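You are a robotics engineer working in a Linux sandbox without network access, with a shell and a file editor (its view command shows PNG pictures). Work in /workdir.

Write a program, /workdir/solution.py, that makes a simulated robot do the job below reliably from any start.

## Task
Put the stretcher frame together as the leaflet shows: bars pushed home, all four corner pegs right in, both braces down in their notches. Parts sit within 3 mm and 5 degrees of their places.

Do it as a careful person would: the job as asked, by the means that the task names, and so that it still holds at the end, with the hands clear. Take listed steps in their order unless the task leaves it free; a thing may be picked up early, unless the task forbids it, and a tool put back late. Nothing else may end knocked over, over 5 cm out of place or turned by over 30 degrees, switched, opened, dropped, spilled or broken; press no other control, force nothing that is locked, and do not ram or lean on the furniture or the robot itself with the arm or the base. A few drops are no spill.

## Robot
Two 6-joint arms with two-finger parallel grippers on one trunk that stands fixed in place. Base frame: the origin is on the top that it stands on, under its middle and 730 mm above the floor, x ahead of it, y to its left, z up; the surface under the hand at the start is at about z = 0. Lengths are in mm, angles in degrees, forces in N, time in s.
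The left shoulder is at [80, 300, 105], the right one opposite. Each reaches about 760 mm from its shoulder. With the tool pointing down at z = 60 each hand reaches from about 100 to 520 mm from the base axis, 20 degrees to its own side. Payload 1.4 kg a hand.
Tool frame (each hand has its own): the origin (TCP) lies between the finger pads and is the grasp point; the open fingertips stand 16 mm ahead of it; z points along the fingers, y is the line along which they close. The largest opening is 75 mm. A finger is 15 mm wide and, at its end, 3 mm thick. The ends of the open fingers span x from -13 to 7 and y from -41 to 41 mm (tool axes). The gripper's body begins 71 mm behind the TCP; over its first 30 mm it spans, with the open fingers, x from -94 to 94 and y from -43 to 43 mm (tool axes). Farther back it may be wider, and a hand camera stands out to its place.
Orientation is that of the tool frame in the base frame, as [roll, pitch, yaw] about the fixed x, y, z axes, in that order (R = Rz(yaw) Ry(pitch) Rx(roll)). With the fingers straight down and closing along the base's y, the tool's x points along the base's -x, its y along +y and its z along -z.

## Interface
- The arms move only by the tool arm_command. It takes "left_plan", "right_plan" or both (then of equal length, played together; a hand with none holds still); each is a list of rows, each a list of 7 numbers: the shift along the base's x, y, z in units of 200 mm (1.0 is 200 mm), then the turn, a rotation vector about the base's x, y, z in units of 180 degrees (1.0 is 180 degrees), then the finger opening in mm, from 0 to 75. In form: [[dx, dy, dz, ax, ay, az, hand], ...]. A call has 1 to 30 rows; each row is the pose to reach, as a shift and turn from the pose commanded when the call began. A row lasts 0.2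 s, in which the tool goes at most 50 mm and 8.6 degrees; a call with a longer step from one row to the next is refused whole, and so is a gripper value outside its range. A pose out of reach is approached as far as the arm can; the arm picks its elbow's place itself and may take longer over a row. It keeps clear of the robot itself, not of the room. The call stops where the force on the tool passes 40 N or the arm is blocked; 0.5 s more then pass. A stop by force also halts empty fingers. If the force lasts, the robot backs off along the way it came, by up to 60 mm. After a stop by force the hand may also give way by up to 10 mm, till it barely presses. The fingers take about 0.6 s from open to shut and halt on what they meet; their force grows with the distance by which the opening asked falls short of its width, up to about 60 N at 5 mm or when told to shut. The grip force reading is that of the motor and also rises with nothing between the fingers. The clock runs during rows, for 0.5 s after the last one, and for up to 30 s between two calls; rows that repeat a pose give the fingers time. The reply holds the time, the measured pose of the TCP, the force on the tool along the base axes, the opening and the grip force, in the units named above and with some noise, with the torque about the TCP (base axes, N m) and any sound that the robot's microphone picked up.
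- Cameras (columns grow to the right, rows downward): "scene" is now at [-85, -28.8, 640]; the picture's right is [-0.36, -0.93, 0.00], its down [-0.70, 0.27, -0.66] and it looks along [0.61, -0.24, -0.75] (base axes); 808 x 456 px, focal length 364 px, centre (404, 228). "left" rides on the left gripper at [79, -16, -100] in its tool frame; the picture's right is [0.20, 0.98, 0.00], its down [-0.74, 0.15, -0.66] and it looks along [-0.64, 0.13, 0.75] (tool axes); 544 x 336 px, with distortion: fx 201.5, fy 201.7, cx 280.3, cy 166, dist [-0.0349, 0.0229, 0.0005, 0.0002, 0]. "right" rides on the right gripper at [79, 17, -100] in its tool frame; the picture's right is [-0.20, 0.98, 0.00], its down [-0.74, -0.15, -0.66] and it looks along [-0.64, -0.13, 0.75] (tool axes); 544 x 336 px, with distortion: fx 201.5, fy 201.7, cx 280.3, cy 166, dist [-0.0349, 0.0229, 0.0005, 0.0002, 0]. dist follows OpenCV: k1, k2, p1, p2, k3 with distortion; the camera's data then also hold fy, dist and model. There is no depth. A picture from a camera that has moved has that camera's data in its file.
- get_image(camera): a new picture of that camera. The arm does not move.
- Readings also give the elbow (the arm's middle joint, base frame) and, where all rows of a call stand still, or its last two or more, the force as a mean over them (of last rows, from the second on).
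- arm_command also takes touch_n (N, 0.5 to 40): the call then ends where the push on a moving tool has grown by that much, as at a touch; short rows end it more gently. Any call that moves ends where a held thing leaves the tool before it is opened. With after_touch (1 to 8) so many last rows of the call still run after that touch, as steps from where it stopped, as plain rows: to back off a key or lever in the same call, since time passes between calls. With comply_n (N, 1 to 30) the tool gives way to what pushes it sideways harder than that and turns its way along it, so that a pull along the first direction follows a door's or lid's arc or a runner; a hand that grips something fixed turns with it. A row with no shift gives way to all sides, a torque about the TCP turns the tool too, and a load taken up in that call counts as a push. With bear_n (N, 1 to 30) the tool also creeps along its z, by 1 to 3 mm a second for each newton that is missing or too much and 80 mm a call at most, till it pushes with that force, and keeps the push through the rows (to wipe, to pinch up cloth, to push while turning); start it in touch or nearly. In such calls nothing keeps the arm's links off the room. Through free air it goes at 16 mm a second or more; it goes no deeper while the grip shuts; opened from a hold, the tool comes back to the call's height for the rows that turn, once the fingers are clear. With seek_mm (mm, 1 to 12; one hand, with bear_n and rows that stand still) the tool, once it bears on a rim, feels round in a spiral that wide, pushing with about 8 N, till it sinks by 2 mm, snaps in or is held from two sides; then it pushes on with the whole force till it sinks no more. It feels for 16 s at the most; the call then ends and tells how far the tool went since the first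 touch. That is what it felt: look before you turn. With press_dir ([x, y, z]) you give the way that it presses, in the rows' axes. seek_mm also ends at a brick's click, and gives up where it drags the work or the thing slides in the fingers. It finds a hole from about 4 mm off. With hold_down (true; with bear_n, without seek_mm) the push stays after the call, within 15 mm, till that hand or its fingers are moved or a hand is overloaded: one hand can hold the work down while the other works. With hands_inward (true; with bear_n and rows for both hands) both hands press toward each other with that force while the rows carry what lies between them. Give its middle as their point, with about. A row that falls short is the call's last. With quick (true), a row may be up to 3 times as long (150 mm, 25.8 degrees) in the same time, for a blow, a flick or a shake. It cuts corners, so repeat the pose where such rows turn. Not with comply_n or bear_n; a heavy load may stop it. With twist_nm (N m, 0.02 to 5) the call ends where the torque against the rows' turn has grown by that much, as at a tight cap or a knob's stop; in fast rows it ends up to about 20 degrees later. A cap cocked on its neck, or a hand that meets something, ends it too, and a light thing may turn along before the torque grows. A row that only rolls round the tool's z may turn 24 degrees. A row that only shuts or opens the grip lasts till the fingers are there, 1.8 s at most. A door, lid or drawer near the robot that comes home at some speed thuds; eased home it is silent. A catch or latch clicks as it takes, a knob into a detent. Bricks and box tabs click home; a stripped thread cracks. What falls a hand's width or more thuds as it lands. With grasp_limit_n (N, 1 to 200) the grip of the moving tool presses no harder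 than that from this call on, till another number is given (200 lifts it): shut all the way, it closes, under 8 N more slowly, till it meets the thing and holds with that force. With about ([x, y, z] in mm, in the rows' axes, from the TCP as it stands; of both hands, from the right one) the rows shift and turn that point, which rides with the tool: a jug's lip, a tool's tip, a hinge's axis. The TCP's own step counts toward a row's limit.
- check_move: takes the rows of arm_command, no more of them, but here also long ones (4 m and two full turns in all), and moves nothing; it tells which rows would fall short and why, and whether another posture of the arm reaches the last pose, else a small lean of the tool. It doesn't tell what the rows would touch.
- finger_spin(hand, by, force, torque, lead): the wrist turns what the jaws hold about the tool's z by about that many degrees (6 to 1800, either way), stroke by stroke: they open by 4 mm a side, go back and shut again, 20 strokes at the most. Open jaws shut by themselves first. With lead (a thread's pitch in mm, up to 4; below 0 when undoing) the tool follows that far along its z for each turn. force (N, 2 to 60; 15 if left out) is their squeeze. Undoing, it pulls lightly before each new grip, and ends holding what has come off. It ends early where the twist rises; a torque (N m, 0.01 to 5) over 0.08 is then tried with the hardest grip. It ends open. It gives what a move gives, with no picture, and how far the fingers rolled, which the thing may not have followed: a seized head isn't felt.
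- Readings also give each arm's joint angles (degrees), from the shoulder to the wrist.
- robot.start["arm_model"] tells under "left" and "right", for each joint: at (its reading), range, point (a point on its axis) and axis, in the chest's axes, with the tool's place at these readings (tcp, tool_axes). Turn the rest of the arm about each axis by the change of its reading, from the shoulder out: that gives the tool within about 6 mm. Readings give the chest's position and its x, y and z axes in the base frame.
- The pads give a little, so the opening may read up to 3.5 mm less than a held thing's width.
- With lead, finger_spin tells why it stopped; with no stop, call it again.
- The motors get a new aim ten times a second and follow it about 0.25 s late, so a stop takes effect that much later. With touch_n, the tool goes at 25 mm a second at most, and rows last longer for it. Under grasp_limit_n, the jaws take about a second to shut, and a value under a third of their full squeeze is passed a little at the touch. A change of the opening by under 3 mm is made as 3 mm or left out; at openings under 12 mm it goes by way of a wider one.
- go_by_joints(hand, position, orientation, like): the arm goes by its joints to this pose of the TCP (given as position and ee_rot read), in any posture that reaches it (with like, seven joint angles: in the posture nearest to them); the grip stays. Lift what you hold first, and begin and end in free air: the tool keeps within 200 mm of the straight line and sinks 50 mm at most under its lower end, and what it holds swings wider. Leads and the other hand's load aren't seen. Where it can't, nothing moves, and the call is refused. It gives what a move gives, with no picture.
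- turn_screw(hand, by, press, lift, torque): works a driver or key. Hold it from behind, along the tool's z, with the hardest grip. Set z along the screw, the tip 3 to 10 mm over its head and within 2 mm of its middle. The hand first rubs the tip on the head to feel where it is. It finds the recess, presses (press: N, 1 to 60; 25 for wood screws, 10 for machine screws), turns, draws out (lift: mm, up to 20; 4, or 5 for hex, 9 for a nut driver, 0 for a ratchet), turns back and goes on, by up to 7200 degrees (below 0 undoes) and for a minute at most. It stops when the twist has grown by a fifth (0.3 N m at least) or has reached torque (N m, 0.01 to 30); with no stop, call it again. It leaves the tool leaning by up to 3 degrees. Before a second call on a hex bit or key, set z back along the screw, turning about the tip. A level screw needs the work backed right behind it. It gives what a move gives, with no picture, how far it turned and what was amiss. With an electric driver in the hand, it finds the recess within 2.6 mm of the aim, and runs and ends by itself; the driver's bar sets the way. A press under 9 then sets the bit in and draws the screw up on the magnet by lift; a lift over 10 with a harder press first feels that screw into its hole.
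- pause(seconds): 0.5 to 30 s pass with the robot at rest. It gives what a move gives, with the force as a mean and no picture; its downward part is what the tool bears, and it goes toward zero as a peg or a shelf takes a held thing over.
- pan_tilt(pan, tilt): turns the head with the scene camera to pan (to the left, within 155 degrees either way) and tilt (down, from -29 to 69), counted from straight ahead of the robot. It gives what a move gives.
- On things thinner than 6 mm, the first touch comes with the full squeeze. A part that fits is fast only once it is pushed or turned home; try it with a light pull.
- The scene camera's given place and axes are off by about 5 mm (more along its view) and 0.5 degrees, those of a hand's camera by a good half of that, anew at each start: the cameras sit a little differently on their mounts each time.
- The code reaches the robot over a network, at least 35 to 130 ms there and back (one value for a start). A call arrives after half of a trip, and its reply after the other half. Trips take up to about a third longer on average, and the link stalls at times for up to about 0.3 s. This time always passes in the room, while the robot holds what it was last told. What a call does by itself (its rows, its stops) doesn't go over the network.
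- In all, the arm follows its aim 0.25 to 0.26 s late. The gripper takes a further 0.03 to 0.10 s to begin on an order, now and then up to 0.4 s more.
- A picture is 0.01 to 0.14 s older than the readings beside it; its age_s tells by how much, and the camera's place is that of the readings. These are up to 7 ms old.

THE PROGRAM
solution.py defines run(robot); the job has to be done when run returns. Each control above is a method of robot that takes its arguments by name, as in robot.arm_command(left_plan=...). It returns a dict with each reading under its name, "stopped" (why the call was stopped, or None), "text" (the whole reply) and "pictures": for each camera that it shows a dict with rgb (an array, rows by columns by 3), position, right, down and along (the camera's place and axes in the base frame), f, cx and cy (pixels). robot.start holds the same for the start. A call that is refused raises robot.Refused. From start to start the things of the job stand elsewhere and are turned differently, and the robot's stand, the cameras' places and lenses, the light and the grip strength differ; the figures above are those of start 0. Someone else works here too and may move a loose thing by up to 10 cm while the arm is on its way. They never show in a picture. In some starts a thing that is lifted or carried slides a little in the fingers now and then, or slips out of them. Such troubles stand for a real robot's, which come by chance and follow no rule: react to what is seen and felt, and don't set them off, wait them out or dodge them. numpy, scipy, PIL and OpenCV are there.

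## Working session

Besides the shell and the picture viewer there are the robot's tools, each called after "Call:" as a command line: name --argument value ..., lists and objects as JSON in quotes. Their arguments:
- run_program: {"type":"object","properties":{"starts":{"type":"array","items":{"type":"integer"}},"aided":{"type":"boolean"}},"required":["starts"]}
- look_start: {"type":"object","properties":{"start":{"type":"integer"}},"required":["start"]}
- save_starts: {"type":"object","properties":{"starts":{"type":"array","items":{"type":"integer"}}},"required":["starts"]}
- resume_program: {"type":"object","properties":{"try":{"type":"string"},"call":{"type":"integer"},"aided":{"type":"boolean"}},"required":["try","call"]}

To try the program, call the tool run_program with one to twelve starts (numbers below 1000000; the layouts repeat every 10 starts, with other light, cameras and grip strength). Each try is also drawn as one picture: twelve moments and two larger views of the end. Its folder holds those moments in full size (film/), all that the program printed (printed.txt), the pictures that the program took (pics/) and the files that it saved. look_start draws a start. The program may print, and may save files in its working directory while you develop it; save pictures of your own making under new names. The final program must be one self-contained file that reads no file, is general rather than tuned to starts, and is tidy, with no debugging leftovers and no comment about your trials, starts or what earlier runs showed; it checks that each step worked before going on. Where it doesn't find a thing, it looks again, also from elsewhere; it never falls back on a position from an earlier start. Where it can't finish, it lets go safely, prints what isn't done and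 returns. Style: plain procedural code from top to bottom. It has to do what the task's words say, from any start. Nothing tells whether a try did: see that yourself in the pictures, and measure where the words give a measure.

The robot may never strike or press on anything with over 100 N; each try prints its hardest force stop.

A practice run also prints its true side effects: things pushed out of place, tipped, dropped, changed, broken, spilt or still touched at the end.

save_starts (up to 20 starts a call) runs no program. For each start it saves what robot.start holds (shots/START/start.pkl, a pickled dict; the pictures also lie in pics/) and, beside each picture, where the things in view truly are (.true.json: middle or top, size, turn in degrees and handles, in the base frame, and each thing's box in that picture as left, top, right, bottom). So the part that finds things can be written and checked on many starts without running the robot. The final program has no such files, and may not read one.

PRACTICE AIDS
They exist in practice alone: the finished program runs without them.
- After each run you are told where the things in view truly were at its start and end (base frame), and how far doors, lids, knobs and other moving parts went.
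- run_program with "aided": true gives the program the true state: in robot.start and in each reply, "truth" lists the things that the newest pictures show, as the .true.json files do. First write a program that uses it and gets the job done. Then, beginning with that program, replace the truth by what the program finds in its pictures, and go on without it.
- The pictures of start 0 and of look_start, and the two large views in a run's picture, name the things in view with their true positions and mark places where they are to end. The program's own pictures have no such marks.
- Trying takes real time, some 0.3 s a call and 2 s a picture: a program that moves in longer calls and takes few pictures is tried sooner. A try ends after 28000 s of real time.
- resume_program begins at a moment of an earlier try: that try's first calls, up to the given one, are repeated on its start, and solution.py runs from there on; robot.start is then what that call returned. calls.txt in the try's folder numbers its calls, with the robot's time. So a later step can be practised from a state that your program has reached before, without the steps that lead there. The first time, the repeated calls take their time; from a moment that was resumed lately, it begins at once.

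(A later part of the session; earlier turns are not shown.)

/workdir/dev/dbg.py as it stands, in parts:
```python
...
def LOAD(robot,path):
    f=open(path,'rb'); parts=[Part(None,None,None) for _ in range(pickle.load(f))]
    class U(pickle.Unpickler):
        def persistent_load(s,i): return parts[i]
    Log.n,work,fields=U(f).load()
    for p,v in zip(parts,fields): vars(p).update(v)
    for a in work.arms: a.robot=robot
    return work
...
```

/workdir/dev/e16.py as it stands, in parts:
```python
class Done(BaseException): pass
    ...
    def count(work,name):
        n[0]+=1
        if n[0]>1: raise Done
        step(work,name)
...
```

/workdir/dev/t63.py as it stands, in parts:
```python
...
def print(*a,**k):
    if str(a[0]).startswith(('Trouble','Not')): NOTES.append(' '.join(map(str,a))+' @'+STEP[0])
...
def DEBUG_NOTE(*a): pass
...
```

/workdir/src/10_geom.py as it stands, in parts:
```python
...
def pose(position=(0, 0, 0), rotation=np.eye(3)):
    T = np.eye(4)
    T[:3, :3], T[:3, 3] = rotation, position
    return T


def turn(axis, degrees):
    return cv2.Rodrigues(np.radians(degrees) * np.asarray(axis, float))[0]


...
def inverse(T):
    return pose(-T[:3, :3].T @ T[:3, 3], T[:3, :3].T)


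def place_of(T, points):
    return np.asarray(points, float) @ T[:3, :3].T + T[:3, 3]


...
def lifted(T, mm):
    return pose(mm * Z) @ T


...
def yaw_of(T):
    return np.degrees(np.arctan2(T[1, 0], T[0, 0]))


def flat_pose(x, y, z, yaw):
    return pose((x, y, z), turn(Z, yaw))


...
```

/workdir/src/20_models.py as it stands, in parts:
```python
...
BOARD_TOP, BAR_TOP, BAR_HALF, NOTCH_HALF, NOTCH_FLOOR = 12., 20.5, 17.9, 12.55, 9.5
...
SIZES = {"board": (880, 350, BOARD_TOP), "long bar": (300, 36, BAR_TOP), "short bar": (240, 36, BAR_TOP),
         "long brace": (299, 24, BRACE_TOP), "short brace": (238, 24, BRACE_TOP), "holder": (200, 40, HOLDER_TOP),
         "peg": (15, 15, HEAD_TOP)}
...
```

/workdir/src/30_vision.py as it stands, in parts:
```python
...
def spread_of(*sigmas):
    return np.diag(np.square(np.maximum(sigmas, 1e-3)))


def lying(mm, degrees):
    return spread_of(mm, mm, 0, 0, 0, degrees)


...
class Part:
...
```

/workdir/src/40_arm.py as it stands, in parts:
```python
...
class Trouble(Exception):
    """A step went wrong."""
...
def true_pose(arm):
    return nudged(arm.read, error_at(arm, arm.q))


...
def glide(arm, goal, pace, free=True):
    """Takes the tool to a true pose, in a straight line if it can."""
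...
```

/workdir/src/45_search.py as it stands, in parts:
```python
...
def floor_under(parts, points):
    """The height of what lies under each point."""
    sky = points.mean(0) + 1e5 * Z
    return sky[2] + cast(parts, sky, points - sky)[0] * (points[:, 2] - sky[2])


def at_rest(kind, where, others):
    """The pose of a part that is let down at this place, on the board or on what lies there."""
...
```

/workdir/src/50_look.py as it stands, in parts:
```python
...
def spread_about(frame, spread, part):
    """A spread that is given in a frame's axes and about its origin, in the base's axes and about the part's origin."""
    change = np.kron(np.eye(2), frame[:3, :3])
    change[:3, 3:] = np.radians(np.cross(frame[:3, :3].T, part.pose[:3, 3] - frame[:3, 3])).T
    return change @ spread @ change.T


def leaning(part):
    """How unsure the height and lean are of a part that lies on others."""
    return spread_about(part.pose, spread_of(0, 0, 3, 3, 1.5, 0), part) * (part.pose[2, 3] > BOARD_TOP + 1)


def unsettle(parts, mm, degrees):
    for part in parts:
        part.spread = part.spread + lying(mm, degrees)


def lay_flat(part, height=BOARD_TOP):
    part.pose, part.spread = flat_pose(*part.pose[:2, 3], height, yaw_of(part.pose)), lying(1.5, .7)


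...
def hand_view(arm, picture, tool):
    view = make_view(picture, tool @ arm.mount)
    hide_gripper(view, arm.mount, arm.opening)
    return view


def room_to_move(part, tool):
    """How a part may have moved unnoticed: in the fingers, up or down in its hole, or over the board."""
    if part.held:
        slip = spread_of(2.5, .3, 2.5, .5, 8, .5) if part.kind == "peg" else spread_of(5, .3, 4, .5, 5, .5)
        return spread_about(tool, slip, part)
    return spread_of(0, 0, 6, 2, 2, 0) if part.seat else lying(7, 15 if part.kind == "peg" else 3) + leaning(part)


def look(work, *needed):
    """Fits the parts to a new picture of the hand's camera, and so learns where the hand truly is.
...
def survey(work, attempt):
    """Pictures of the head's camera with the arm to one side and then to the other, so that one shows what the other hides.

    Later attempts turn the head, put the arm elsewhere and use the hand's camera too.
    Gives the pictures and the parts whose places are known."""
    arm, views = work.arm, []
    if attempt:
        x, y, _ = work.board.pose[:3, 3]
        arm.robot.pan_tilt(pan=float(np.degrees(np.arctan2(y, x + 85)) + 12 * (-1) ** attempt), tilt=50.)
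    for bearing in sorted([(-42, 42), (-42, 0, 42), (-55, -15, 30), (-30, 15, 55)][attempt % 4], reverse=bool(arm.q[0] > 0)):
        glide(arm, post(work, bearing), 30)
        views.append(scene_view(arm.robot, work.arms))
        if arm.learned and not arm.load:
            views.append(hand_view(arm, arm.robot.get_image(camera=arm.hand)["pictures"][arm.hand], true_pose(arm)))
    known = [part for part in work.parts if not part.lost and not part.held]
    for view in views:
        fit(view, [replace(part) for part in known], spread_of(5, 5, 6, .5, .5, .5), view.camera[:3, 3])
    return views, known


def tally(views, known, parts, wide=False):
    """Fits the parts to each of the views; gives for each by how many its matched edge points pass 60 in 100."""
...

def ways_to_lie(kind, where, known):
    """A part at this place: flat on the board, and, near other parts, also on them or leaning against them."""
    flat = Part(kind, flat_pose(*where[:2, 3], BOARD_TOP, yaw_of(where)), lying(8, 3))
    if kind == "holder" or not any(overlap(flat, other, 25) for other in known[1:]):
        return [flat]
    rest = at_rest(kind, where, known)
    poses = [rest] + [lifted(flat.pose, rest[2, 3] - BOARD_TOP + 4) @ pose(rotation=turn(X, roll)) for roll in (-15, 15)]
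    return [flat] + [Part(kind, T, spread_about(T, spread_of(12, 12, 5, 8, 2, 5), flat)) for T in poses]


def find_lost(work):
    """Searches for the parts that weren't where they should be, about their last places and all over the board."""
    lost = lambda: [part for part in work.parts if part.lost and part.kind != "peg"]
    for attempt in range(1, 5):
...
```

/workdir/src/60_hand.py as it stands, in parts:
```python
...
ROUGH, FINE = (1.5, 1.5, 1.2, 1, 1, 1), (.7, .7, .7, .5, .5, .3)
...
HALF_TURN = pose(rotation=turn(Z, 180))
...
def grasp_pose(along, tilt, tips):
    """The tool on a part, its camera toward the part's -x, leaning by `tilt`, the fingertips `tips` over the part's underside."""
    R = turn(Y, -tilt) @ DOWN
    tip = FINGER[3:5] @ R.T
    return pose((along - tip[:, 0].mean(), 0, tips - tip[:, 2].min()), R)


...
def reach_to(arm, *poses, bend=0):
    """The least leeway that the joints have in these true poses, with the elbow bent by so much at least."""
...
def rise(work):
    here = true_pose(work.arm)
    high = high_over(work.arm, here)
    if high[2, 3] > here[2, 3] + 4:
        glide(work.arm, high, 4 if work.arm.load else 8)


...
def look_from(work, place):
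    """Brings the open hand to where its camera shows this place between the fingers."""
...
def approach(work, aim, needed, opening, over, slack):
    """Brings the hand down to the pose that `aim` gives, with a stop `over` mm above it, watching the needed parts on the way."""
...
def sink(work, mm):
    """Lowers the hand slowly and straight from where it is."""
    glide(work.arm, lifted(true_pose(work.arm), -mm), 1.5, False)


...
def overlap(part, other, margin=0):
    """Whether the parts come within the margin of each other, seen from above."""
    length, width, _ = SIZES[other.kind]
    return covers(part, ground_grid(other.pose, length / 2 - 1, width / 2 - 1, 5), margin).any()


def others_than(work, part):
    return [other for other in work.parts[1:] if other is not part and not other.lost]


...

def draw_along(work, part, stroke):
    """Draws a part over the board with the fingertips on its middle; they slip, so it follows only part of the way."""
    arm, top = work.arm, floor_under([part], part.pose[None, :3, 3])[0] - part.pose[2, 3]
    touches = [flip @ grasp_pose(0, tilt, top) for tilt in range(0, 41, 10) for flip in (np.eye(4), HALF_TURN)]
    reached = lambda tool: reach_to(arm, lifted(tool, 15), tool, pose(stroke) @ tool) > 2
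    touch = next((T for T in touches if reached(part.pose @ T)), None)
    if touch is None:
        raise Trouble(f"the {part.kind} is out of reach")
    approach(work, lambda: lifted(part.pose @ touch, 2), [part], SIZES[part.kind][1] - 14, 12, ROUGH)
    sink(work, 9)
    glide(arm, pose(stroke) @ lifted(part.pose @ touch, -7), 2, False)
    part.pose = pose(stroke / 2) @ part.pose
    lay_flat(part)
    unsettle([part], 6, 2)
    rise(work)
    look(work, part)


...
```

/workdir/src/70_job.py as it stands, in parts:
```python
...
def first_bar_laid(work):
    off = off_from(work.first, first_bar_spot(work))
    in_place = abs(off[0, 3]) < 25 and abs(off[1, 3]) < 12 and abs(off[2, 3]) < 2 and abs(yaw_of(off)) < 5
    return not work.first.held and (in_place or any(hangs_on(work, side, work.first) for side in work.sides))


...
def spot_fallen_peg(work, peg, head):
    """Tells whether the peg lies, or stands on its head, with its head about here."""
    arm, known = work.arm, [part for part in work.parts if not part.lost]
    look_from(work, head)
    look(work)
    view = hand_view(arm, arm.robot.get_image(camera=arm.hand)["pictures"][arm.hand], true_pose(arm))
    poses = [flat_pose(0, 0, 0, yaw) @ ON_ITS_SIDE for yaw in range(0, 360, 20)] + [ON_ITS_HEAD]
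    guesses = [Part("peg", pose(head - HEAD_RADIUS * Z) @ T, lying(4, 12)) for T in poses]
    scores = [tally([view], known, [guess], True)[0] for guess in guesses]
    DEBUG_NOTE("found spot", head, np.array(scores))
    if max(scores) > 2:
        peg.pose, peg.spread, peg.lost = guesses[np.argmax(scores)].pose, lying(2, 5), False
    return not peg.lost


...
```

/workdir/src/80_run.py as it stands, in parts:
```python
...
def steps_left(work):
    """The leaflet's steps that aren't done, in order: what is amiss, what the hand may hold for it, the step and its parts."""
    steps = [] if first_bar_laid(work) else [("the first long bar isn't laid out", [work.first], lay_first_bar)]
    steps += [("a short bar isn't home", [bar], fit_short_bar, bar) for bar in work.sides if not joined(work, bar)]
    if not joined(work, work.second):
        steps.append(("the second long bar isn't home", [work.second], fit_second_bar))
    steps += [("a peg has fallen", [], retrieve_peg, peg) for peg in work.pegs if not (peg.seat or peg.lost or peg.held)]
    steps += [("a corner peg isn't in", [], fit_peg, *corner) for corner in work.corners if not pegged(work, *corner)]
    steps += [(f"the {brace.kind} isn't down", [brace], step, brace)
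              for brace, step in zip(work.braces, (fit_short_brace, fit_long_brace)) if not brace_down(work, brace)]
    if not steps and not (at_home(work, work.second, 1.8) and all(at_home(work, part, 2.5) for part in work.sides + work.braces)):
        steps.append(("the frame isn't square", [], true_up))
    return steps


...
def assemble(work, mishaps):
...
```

```bash
cd /workdir; cat src/40_arm.py src/35_fingers.py
```

```text
# ---------------------------------------------------------------- the arms
# "Read" poses are those of the motors; "true" poses are those that the hand's camera shows.

JOINTS = [0, 1, 3, 4, 5, 6]
BACKLASH = np.array([.15, 0, 0, 0, .14, .05])  # degrees either way, of the joints that gravity doesn't preload
MOST_LAG = np.array([2, 2.4, 2.8, 2, 2, 2])  # degrees by which friction alone may hold each joint back
FLEX = .04  # how far a link gives, as a share of its motor's lag
DOWN = np.diag([-1., 1, -1])


class Trouble(Exception):
    """A step went wrong."""


def read_pose(reply, hand):
    return pose(reply[hand + "_position"], Rotation.from_euler("xyz", reply[hand + "_ee_rot"], degrees=True).as_matrix())


def new_arm(robot, hand):
    start = robot.start
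    model, chest = start["arm_model"][hand], np.round(start["chest position"]) * Z
    pick = lambda key: np.array(model[key], float)[JOINTS]
    arm = SimpleNamespace(robot=robot, hand=hand, load=None, grip=75., sightings=[], learned=None,
                          zero=pick("at"), limits=pick("range"), points=pick("point") + chest, axes=unit(pick("axis")),
                          tool=pose(model["tcp"] + chest, Rotation.from_matrix(np.transpose(model["tool_axes"])).as_matrix()),
                          lag=np.outer((1, -1), (.45, .95, .95, .8, .75, .8)), way=np.zeros(6), taken_up=np.zeros(6),
                          mount=inverse(read_pose(start, hand)) @ camera_pose(start["pictures"][hand]))
    arm.aim = arm.motors = np.array(start[hand + "_joint angles"])[JOINTS]
    take_reading(arm, start)
    return arm


def links(arm, q):
    """The tool's pose at these joint angles, and each joint's place and axis."""
    R, t, points, axes = np.eye(3), np.zeros(3), np.zeros((6, 3)), np.zeros((6, 3))
    for i in range(6):
        points[i], axes[i] = R @ arm.points[i] + t, R @ arm.axes[i]
        R = R @ turn(arm.axes[i], q[i] - arm.zero[i])
        t = points[i] - R @ arm.points[i]
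    return pose(t, R) @ arm.tool, points, axes


def forward(arm, q):
    """The tool's pose at these joint angles, and its motion (mm, degrees) per degree of each joint."""
    T, points, axes = links(arm, q)
    return T, np.vstack([np.radians(np.cross(axes, T[:3, 3] - points)).T, axes.T])


def joints_for(arm, goal, q):
    """The joint angles for a read pose, near q if that is given; None if the pose is beyond the arm's length."""
    if q is None:
        bearing = np.degrees(np.arctan2(*(goal[:2, 3] - arm.points[0, :2])[::-1])) * arm.axes[0, 2]
        q = np.array([bearing, 25, 85, 60, 90, 0])
        q[5] = yaw_of(inverse(forward(arm, q)[0]) @ goal) * np.sign(arm.axes[5] @ arm.tool[:3, 2])
    scale = np.array([1, 1, 1, 4, 4, 4])
    for _ in range(25):
        T, J = forward(arm, q)
        miss, J = gap(goal, T) * scale, J * scale[:, None]
        if norm(miss) < .01:
            return q
        step = np.linalg.solve(J.T @ J + .001 * np.eye(6), J.T @ miss)
        q = q + step * min(1, 20 / np.abs(step).max())
    return None


def leeway(arm, q):
    """Degrees left to the nearest joint stop or to a stretched elbow."""
    return -1 if q is None else min((q - arm.limits[:, 0]).min(), (arm.limits[:, 1] - q).min(), q[2] - 22)


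def take_reading(arm, reply):
    """Takes the joints' angles from a reply: the motors', less what backlash and flex have swallowed."""
    angles = np.array(reply[arm.hand + "_joint angles"])[JOINTS]
    motors = joints_for(arm, read_pose(reply, arm.hand), angles)
    motors = angles if motors is None else motors
    arm.taken_up, arm.motors = np.clip(arm.taken_up + motors - arm.motors, -BACKLASH, BACKLASH), motors
    arm.q = motors - arm.taken_up - FLEX * np.clip(arm.aim - motors, -4, 4)
    arm.read = forward(arm, arm.q)[0]
    arm.opening, arm.force = reply[arm.hand + "_opening"], np.array(reply[arm.hand + "_ft_force"])


# The difference between true and read poses is learned from the pictures, as a Gaussian process over postures and time.

def error_terms(arm, q):
    T, J = forward(arm, q)
    base = np.eye(6)
    base[:3, 3:] = np.radians(np.cross(np.eye(3), T[:3, 3] - arm.points[0])).T
    return np.c_[J * 1.5, base * (6, 6, 3, 1, 1, 1), np.kron(np.eye(2), T[:3, :3]) * (1, 1, 1, .4, .4, .4)], J


def error_covariance(a, b):
    """a, b: (joint angles, count of the sighting, fixed terms, Jacobians), each an array over sightings."""
    apart = (((a[0][:, None] - b[0][None]) * (1, 1, 1, 1, 1, .4)) ** 2).sum(2)
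    drift = .5 ** 2 * np.exp(-apart / 5000) + .14 ** 2 * np.exp(-np.sqrt(apart) / 20 - np.abs(a[1][:, None] - b[1][None]) / 2)
    rows = lambda terms: terms.reshape(6 * len(terms), -1)
    return rows(a[2]) @ rows(b[2]).T + np.kron(drift, np.ones((6, 6))) * (rows(a[3]) @ rows(b[3]).T)


def learn_error(arm, true, spread):
    count = arm.sightings[-1][1] + 1 if arm.sightings else 0
    arm.sightings = arm.sightings[-69:] + [(arm.q, count, *error_terms(arm, arm.q), gap(true, arm.read), spread)]
    columns = [np.array(c) for c in zip(*arm.sightings)]
    covariance = error_covariance(columns, columns)
    for i, noise in enumerate(columns[5]):
        covariance[6 * i:6 * i + 6, 6 * i:6 * i + 6] += noise + spread_of(.1, .1, .1, .04, .04, .04)
    arm.learned = columns, np.linalg.solve(covariance, columns[4].ravel()), covariance


def error_at(arm, q):
    if arm.learned is None:
        return np.zeros(6)
    columns, weights, _ = arm.learned
    here = [np.array([c]) for c in (q, columns[1][-1], *error_terms(arm, q))]
    return error_covariance(here, columns) @ weights


def error_spread(arm):
    """How unsure the tool's true pose is before the next sighting."""
    here = [np.array([c]) for c in (arm.q, arm.sightings[-1][1] + 1 if arm.sightings else 0, *error_terms(arm, arm.q))]
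    spread = error_covariance(here, here)
    if arm.learned is not None:
        link = error_covariance(here, arm.learned[0])
        spread = spread - link @ np.linalg.solve(arm.learned[2], link.T)
    return spread


def true_pose(arm):
    return nudged(arm.read, error_at(arm, arm.q))


def joints_for_true(arm, goal, q=None):
    for _ in range(2):
        rough = joints_for(arm, goal, q) if q is None else q
        q = None if rough is None else joints_for(arm, nudged(goal, -error_at(arm, rough)), rough)
        if q is None:
            return None
    return q


def send(arm, aims, rest):
    """Plays these joint aims, one a row, and holds the last for `rest` rows more."""
    rows, last = [], arm.aim
    for aim in aims:
        aim = np.clip(aim, arm.limits[:, 0] + .3, arm.limits[:, 1] - .3)
        step = gap(forward(arm, aim)[0], forward(arm, last)[0])
        count = int(max(norm(step[:3]) / 42, norm(step[3:]) / 7.5)) + 1
        rows += list(np.linspace(last, aim, count + 1)[1:])
        last = aim
    rows += [last] * rest
    for first in range(0, len(rows), 30):
        origin = forward(arm, arm.aim)[0]
        plan = [[*(gap(forward(arm, q)[0], origin) / (200, 200, 200, 180, 180, 180)).tolist(), arm.grip]
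                for q in rows[first:first + 30]]
        reply = arm.robot.arm_command(**{arm.hand + "_plan": plan})
        arm.aim = rows[first:first + 30][-1]
        take_reading(arm, reply)
        stopped = reply["stopped"] or ("out of reach" in reply["text"] and "the pose is out of reach")
        if arm.load and arm.grip == 0 and arm.opening < 4:
            arm.load.pose = true_pose(arm) @ arm.in_hand
            arm.load.held, arm.load.lost, arm.load = False, True, None
            stopped = "what it held has slipped out"
        if stopped:
            arm.aim = arm.motors
            raise Trouble(f"the {arm.hand} arm stopped: {stopped}")


def friction(q):
    """The shoulder's friction grows with the weight that it bears."""
    return np.array([1, 1 + np.sin(np.radians(q[1])), 1, 1, 1, 1])


def lag_for(arm, way, q):
    return np.where(way == 0, arm.aim - arm.q, friction(q) * np.where(way > 0, arm.lag[0], arm.lag[1]))


def learn_lag(arm, way, miss):
    """Corrects the lag of the joints that have gone a way and ended so far short."""
    for j in np.flatnonzero((way != 0) & (np.abs(miss) < 1.5)):
        lag = arm.lag[int(way[j] < 0), j] + .25 * miss[j] / friction(arm.q)[j]
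        arm.lag[int(way[j] < 0), j] = way[j] * np.clip(way[j] * lag, .25, 1.5)


def follow(arm, path, free):
    """Takes the joints along the path, aiming ahead of each by as much as its friction holds it back."""
    aims, turning_point, begin = [], arm.q.copy(), arm.q.copy()
    way = np.zeros(6)
    for q in path:
        goes = np.abs(q - turning_point) > np.where((q - turning_point) * way > 0, 0, .06)
        way = np.where(goes, np.sign(q - turning_point), way)
        turning_point = np.where(goes, q, turning_point)
        aims.append(turning_point + lag_for(arm, way, q))
    last_leg = path[-1] - (path[-6] if len(path) > 5 else begin)
    send(arm, aims, 4)
    arm.way = np.where(way != 0, way, arm.way)
    if free:
        learn_lag(arm, way * (last_leg * way > .5), path[-1] - arm.q)


def trim(arm, goal, slack, point):
    """Works the joints through their friction till a point of the tool is where a true pose puts it, within `slack` each way.

    Tells whether they went freely."""
    q = joints_for_true(arm, goal, arm.q)
    if q is None:
        return True
    for _ in range(5):
        miss = gap(forward(arm, q)[0] @ pose(point), arm.read @ pose(point)) / slack
        if max(norm(miss[:3]), norm(miss[3:])) < 1:
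            break
        J = forward(arm, arm.q)[1]
        J[:3] += np.radians(np.cross(J[3:].T, arm.read[:3, :3] @ point)).T
        J /= np.array(slack)[:, None]
        best, step = np.inf, None
        for chosen in range(1, 64):
            used = (chosen >> np.arange(6)) & 1
            trial = np.linalg.solve((J * used).T @ (J * used) + .05 * np.eye(6), (J * used).T @ miss)
            unsure = np.array([.08, .11, .13, .08, .06, .08]) * friction(arm.q) * used * np.where(trial * arm.way > 0, 1, 1.6)
            cost = ((miss - J @ trial) ** 2).sum() + ((J * unsure) ** 2).sum()
            if cost < best:
                best, step = cost, trial
        way = np.sign(step) * (np.abs(step) > .01)
        onward = arm.aim + step + np.abs(way) * (way * BACKLASH - arm.taken_up)
        turns, wanted = way * (way * arm.way <= 0), arm.q + step
        aim = np.where(turns == 0, onward, wanted + .85 * lag_for(arm, way, arm.q))
        arm.way = np.where(way != 0, way, arm.way)
        send(arm, [(arm.aim + aim) / 2, aim], 3)
        learn_lag(arm, turns * ((arm.q - wanted) * turns > .2), wanted - arm.q)
        if (np.abs(arm.aim - arm.q) > MOST_LAG * friction(arm.q)).any():
            return False
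    return True


def relax(arm):
    """Stops pressing."""
    send(arm, [arm.motors], 1)
    arm.way = np.zeros(6)


def straight_path(arm, q, end, pace):
    """Joint angles that take the tool straight from those given to a read pose, `pace` mm a row; None if the arm can't."""
    begin, least = forward(arm, q)[0], min(leeway(arm, q), 0)
    step, path = gap(end, begin), []
    for share in np.linspace(0, 1, int(max(norm(step[:3]), 4 * norm(step[3:])) / pace) + 2)[1:]:
        q = joints_for(arm, nudged(begin, share * step), q)
        if q is None or leeway(arm, q) < least - .5:
            return None
        path.append(q)
    return path


def glide(arm, goal, pace, free=True):
    """Takes the tool to a true pose, in a straight line if it can."""
    end = joints_for_true(arm, goal)
    if leeway(arm, end) < 0:
        raise Trouble(f"the arm can't reach {goal[:3, 3].round()}")
    path = straight_path(arm, arm.q, forward(arm, end)[0], pace)
    if path is None:
        path = list(np.linspace(arm.q, end, int(6 * np.abs(end - arm.q).max() / pace) + 2)[1:])
    follow(arm, path, free)


def set_grip(arm, opening):
    if opening != arm.grip:
        arm.grip = float(opening)
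        send(arm, [], 5)


def take_up_aim(arm):
    """Brings the arm's commanded pose, which no reading tells, to a known one just above where the tool is."""
    for mm in (6, 2, 0):
        T = lifted(arm.read, mm)
        q = joints_for(arm, T, arm.q)
        if leeway(arm, q) > 0:
            angles = Rotation.from_matrix(T[:3, :3]).as_euler("xyz", degrees=True)
            reply = arm.robot.go_by_joints(hand=arm.hand, position=T[:3, 3].tolist(), orientation=angles.tolist())
            arm.aim = q
            take_reading(arm, reply)
            return


# ---------------------------------------------------------------- the fingers in their own camera's picture
# Points of a finger: x and z of the tool frame, y outward from its pad.

FINGER = np.array([(6.6, 24.6, -52), (7.2, 7.3, -11.7), (6.6, 2.8, 15.7), (6.6, .1, 15.7), (-5.5, -.35, 14.3), (-59.2, 2.8, -45)])
FINGER_ROOT = np.array([(7, 26, -52), (7, 24, -71), (7, 2, -71), (-59, 2, -71), (-59, 24, -71)])
GRIPPER_BODY = np.array([(x, y, z) for x, z in ((6, -63), (6, -110), (-60, -66), (-60, -110)) for y in (-45, 45)], float)


def finger_points(points, side, opening):
    return (points + (0, opening / 2, 0)) * (1, side, 1)


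def hide_gripper(view, mount, opening):
    """Marks the pixels that the gripper covers."""
    blocks = [finger_points(p, side, opening)
              for side in (-1, 1) for p in (FINGER[1:], np.vstack([FINGER[:2], FINGER[-1:], FINGER_ROOT]))]
    for block in blocks + [GRIPPER_BODY]:
        corners = project(view, place_of(inverse(mount), block))
        cv2.fillConvexPoly(view.hidden, cv2.convexHull(np.round(corners * 8).astype(np.int32)), 1, shift=3)
    view.hidden = cv2.dilate(view.hidden, np.ones((5, 5)))


def finger_samples(view, opening):
    """Points of the fingers' outline, where the picture should go from dark to light."""
    back, rows, inner = inverse(view.camera), [], []
    for side in (-1, 1):
        corners = finger_points(FINGER, side, opening)
        pad_shows = side * view.camera[1, 3] < opening / 2 - 3
        for i in (0, 1, 2, 3, 4) if pad_shows else (0, 1, 2):
            rows.append(segment(corners[i], corners[i + 1], .5))
            inner.append(np.tile(finger_points(np.array([0, 3, -10.]), side, opening), (len(rows[-1]), 1)))
    rows, inner = np.vstack(rows), np.vstack(inner)
    points = place_of(back, rows[:, :3])
    keep, pixels, normals = thin_out(view, points, rows[:, 3:6] @ back[:3, :3].T, rows[:, 6], 2)
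    normals *= np.sign(((pixels - pixels_of(view, inner[keep])) * normals).sum(1, keepdims=True))
    keep, pixels, normals = (a[pixels[:, 1] < view.centre[1] + 75] for a in (keep, pixels, normals))
    return SimpleNamespace(points=points[keep], pixels=pixels, normals=normals, probe=np.tile([1.2, 0, 0], (len(keep), 1)))


def fit_mount(picture, mount, opening):
    """Where the camera truly sits on the gripper, by the fingers' outline in its picture."""
    view, moved = make_view(picture, mount), np.zeros(6)
    prior = np.linalg.inv(spread_of(3, 3, 3, .35, .35, .35))
    for reach, widths in ((16, (10, 7, 5, 3, 2)), (5, (2, 1.5, 1)), (3, (1, .7, .7))):
        samples = finger_samples(view, opening)
        offsets, match = edge_candidates(view, samples, reach, 2)
        motion = -pixel_motion(view, samples, view.camera[:3, 3])
        step, _ = settle(motion, offsets, match, 1, prior, -prior @ moved, np.zeros(6), widths, .7)
        view.camera = nudged(view.camera, step)
        moved += step
    return view.camera
```

View /workdir/runs/057_start165/ov/0686.jpg

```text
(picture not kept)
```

```bash
cd /workdir; python3 - <<'E'
import re
def sub(f,a,b):
    s=open(f).read(); assert s.count(a)==1,(f,a,s.count(a)); open(f,'w').write(s.replace(a,b))
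sub('src/50_look.py','''def ways_to_lie(kind, where, known):
    """A part at this place: flat on the board, and, near other parts, also on them or leaning against them."""
    flat = Part(kind, flat_pose(*where[:2, 3], BOARD_TOP, yaw_of(where)), lying(8, 3))
    if kind == "holder" or not any(overlap(flat, other, 25) for other in known[1:]):
        return [flat]
    rest = at_rest(kind, where, known)
    poses = [rest] + [lifted(flat.pose, rest[2, 3] - BOARD_TOP + 4) @ pose(rotation=turn(X, roll)) for roll in (-15, 15)]
    return [flat] + [Part(kind, T, spread_about(T, spread_of(12, 12, 5, 8, 2, 5), flat)) for T in poses]
''','''def ways_to_lie(kind, where, known):
    """A part at this place: on the board, flat or on its edge, and, near other parts, also on them or leaning against them."""
    _, width, height = SIZES[kind]
    flat = Part(kind, flat_pose(*where[:2, 3], BOARD_TOP, yaw_of(where)), lying(8, 3))
    if kind == "holder":
        return [flat]
    ways = [flat] + [replace(flat, pose=flat.pose @ pose((0, s * height / 2, width / 2), turn(X, s * 90))) for s in (-1, 1)]
    if not any(overlap(flat, other, 25) for other in known[1:]):
        return ways
    rest = at_rest(kind, where, known)
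    poses = [rest] + [lifted(flat.pose, rest[2, 3] - BOARD_TOP + 4) @ pose(rotation=turn(X, roll)) for roll in (-15, 15)]
    return ways + [Part(kind, T, spread_about(T, spread_of(12, 12, 5, 8, 2, 5), flat)) for T in poses]
''')
sub('src/50_look.py','''def leaning(part):
    """How unsure the height and lean are of a part that lies on others."""
    return spread_about(part.pose, spread_of(0, 0, 3, 3, 1.5, 0), part) * (part.pose[2, 3] > BOARD_TOP + 1)
''','''def on_edge(part):
    return abs(part.pose[2, 1]) > .9


def leaning(part):
    """How unsure the height and lean are of a part that lies on others."""
    raised = part.pose[2, 3] > BOARD_TOP + 1 and not on_edge(part)
    return spread_about(part.pose, spread_of(0, 0, 3, 3, 1.5, 0), part) * raised
''')
sub('src/60_hand.py','''def draw_along(work, part, stroke):
    """Draws a part over the board with the fingertips on its middle; they slip, so it follows only part of the way."""
    arm, top = work.arm, floor_under([part], part.pose[None, :3, 3])[0] - part.pose[2, 3]
    touches = [flip @ grasp_pose(0, tilt, top) for tilt in range(0, 41, 10) for flip in (np.eye(4), HALF_TURN)]
    reached = lambda tool: reach_to(arm, lifted(tool, 15), tool, pose(stroke) @ tool) > 2
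    touch = next((T for T in touches if reached(part.pose @ T)), None)
    if touch is None:
        raise Trouble(f"the {part.kind} is out of reach")
    approach(work, lambda: lifted(part.pose @ touch, 2), [part], SIZES[part.kind][1] - 14, 12, ROUGH)
    sink(work, 9)
    glide(arm, pose(stroke) @ lifted(part.pose @ touch, -7), 2, False)
    part.pose = pose(stroke / 2) @ part.pose
    lay_flat(part)
    unsettle([part], 6, 2)
    rise(work)
    look(work, part)
''','''def touch_pose(arm, frame, tips, stroke):
    """The tool's pose in a frame, the fingertips so high over its origin, from which the arm can make the stroke."""
    for tilt, flip in product(range(0, 41, 10), (np.eye(4), HALF_TURN)):
        tool = frame @ flip @ grasp_pose(0, tilt, tips)
        if reach_to(arm, lifted(tool, 15), tool, pose(stroke) @ tool) > 2:
            return inverse(frame) @ tool
    raise Trouble("a part is out of reach")


def check_shifted(work, part, shift):
    """Looks where a part lies that should have gone about so far."""
    part.pose = pose(shift) @ part.pose
    lay_flat(part)
    unsettle([part], 6, 2)
    rise(work)
    look(work, part)


def draw_along(work, part, stroke):
    """Draws a part over the board with the fingertips on its middle; they slip, so it follows only part of the way."""
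    touch = touch_pose(work.arm, part.pose, floor_under([part], part.pose[None, :3, 3])[0] - part.pose[2, 3], stroke)
    approach(work, lambda: lifted(part.pose @ touch, 2), [part], SIZES[part.kind][1] - 14, 12, ROUGH)
    sink(work, 9)
    glide(work.arm, pose(stroke) @ lifted(part.pose @ touch, -7), 2, False)
    check_shifted(work, part, stroke / 2)


def tip_over(work, part):
    """Tips a part that stands on its edge onto its underside; a close look at its notch tells which side that is."""
    arm, (_, width, height) = work.arm, SIZES[part.kind]
    look_from(work, place_of(part.pose, height / 2 * Z))
    look(work, part)
    ways = [replace(part, pose=part.pose @ T) for T in (np.eye(4), pose(height * Z, turn(X, 180)))]
    view = new_hand_view(arm)
    DEBUG_NOTE("found notch", [tally([view], [work.board] + others_than(work, part), [replace(way)])[0].round(1) for way in ways])
    part.pose = max(ways, key=lambda way: tally([view], [work.board] + others_than(work, part), [way])[0]).pose
    beside = lambda: flat_pose(*place_of(part.pose, (height + 10) * Z)[:2], BOARD_TOP, yaw_of(part.pose))
    stroke = -(height + width) * part.pose[:3, 2]
    touch = touch_pose(arm, beside(), width - 6, stroke)
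    approach(work, lambda: beside() @ touch, [part], 0, 12, ROUGH)
    glide(arm, pose(stroke) @ beside() @ touch, 2.5, False)
    check_shifted(work, part, stroke / 2)
''')
sub('src/50_look.py','''def room_to_move(part, tool):''','''def new_hand_view(arm):
    return hand_view(arm, arm.robot.get_image(camera=arm.hand)["pictures"][arm.hand], true_pose(arm))


def room_to_move(part, tool):''')
sub('src/50_look.py','''            views.append(hand_view(arm, arm.robot.get_image(camera=arm.hand)["pictures"][arm.hand], true_pose(arm)))''','''            views.append(new_hand_view(arm))''')
sub('src/70_job.py','''    view = hand_view(arm, arm.robot.get_image(camera=arm.hand)["pictures"][arm.hand], true_pose(arm))
''','''    view = new_hand_view(arm)
''')
sub('src/80_run.py','''    steps = [] if first_bar_laid(work) else [("the first long bar isn't laid out", [work.first], lay_first_bar)]
''','''    steps = [(f"a {part.kind} stands on its edge", [], tip_over, part) for part in work.bars + work.braces if on_edge(part)]
    if not first_bar_laid(work):
        steps.append(("the first long bar isn't laid out", [work.first], lay_first_bar))
''')
E
cat > dev/e17.py <<'E'

CK='__CK__'
LOUD=True
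def run(robot):
    robot=Log(robot); work=LOAD(robot,CK)
    b=work.braces[1]; b.pose=flat_pose(414.8,-139.9,70,137.3); b.lost=True; b.false_alarms=0
    assemble(work, mishaps=3)
    print('left',[s[0] for s in steps_left(work)]); robot.get_image(camera='scene')
E
./mkr e17 057_start165 723
```

```text
(no output)
```

Call:
resume_program --try "057_start165" --call 723

```text
start 165: the program ran to its end; ended at 1381 s after 101 calls; force stops 0; side effects: none; picture: runs/058_start165/film.png
truly, at the start (base frame, mm): long stretcher bar middle [306.0, -292.0, 23.0], turned 90.0 degrees; long stretcher bar middle [433.0, -666.0, 23.0], turned -179.0 degrees; short stretcher bar middle [442.0, -516.0, 23.0], turned 88.0 degrees; short stretcher bar middle [419.0, -66.0, 23.0], turned 92.0 degrees; short cross brace middle [433.0, -591.0, 18.0], turned -180.0 degrees; long cross brace middle [428.0, 9.0, 18.0], turned -180.0 degrees; corner peg middle [513.0, 94.0, 32.0], turned 90.0 degrees; corner peg middle [463.0, 94.0, 32.0], turned 90.0 degrees; corner peg middle [413.0, 93.0, 32.0], turned 90.0 degrees; corner peg middle [363.0, 93.0, 32.0], turned 90.0 degrees; leaflet middle [83.0, -636.0, 133.0], turned 101.0 degrees; peg holder middle [438.0, 94.0, 24.0], turned 90.0 degrees; work board middle [431.0, -291.0, 6.0], turned 90.0 degrees; tape measure middle [-145.0, -885.0, 33.0], turned -70.0 degrees
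truly, at the end (base frame, mm): long stretcher bar middle [272.0, -293.0, 23.0], turned 90.0 degrees; long stretcher bar middle [476.0, -295.0, 23.0], turned 90.0 degrees; short stretcher bar middle [373.0, -426.0, 23.0], turned 90.0 degrees; short stretcher bar middle [376.0, -161.0, 23.0], turned 89.0 degrees; short cross brace middle [374.0, -294.0, 28.0], turned 180.0 degrees; long cross brace middle [375.0, -295.0, 28.0], turned 89.0 degrees; corner peg middle [475.0, -426.0, 30.0], turned 28.0 degrees; corner peg middle [477.0, -162.0, 30.0], turned 62.0 degrees; corner peg middle [271.0, -425.0, 30.0], turned 15.0 degrees; corner peg middle [273.0, -161.0, 30.0], turned 74.0 degrees; work board middle [431.0, -291.0, 6.0], turned 90.0 degrees; peg holder middle [445.0, 95.0, 24.0], turned 89.0 degrees
[733] found lb [ 414.8 -139.9  137.3] -> [420.6 -87.2 159.3] 24.0 [-158.6 -202.4 -204.1 -285.  -130.5 -195.1  -75.9  113.   156.4  -16.2  -15.1   37.1]
[736] found notch [np.float64(51.4), np.float64(35.0)]
[769] frame A [ 280.8 -293.1  -90.1] S0 [-0.31, 0.93, 0.01] S1 [-0.24, 0.19, 0.02] B [-0.32, 0.3, 0.01] sb [-0.45, 0.09, 0.03]
[769] gaps [ 0.9  0.6 -0.1  0.1] [-0.3  0.6 -0.2  0.6] -0.3
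[780] lap -0.21 aside -4.6 hand -32
[798] frame A [ 280.8 -293.3  -90. ] S0 [1.42, 0.79, -0.2] S1 [0.63, 0.13, -0.03] B [-0.17, 0.36, -0.06] sb [0.53, 0.11, -0.1] lb [-6.14, 1.13, 0.03]
[798] front [-6.  -0.4  0.5 -6.1  0.5  8.2] lap -0.49
[821] frame A [ 280.7 -293.6  -90. ] S0 [0.51, 0.54, -0.11] S1 [0.49, 0.14, -0.01] B [-0.03, 0.29, -0.05] sb [0.71, -0.37, 0.15] lb [0.81, 1.15, -0.06]
[821] front [ 0.4  0.8 -0.5  0.4  0.5 -0.9] lap 0.21
[823] frame A [ 280.6 -293.8  -90. ] S0 [0.62, 0.55, -0.03] S1 [0.15, 0.37, 0.0] B [-0.15, 0.65, -0.18] sb [0.73, -0.13, 0.14] lb [0.55, 1.21, -0.15]
[823] side [ 0.4  0.9 -0.6  0.4  0.7 -0.6] lap 0.35
[823] left []
```

View /workdir/runs/058_start165/film.png

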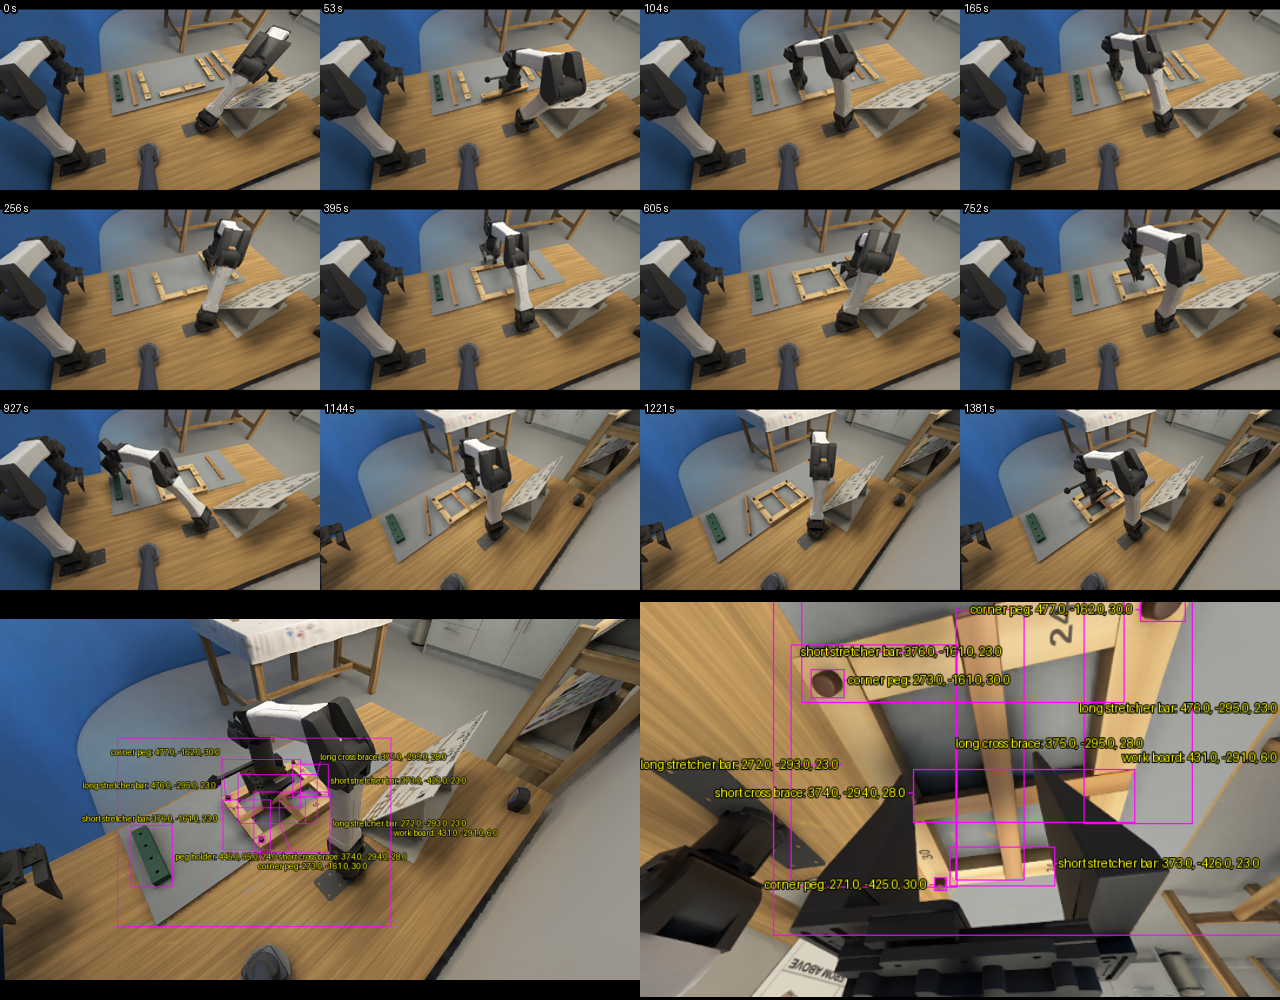

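```bash
cd /workdir; grep -l "found \(A\|B\|S0\|S1\|sb\|lb\) " runs/0[45]*/printed.txt | wc -l; grep -H "found \(A\|B\|S0\|S1\|sb\|lb\) " runs/04[3-9]*/printed.txt runs/05*/printed.txt | grep -v "\] 12.0 " | grep -v 165 | cut -c1-220; grep -l find_lost dev/*.py; df -h /workdir | tail -1
```

```text
24
runs/047_start90/printed.txt:[159] found B [ 423.4 -568.5  155. ] -> [ 393.1 -612.2  144.1] 24.0 [-222.  -136.4 -177.4 -126.6   13.2   67.9   72.4   69.9]
runs/048_start100/printed.txt:[47] found S0 [ 392.6 -173.5    0.3] -> [ 383.3 -173.9   -1.5] 18.0 [ 55.6 144.2 147.3 145.   58.9 146.  147.3 148. ]
dev/e3.py
/dev/vda        252G   18G   64G  22% /
```

```bash
cd /workdir; cp -r src bak/src_058_edge; ./mkfinal; python3 dev/lint.py; awk 'length>132' solution.py; ./mk e4
```

```text
2048 solution.py
unused global run
default unused true_up most_skew
longest [(132, 1782), (132, 1689), (132, 1510), (132, 1378), (131, 1542), (131, 974), (131, 847), (131, 347), (131, 338), (131, 179), (131, 165), (131, 118), (130, 1972), (130, 1442), (130, 1175), (130, 1088), (130, 409), (130, 4), (129, 1331), (129, 1230), (129, 970), (128, 1582), (128, 365), (128, 363), (128, 299)]
```

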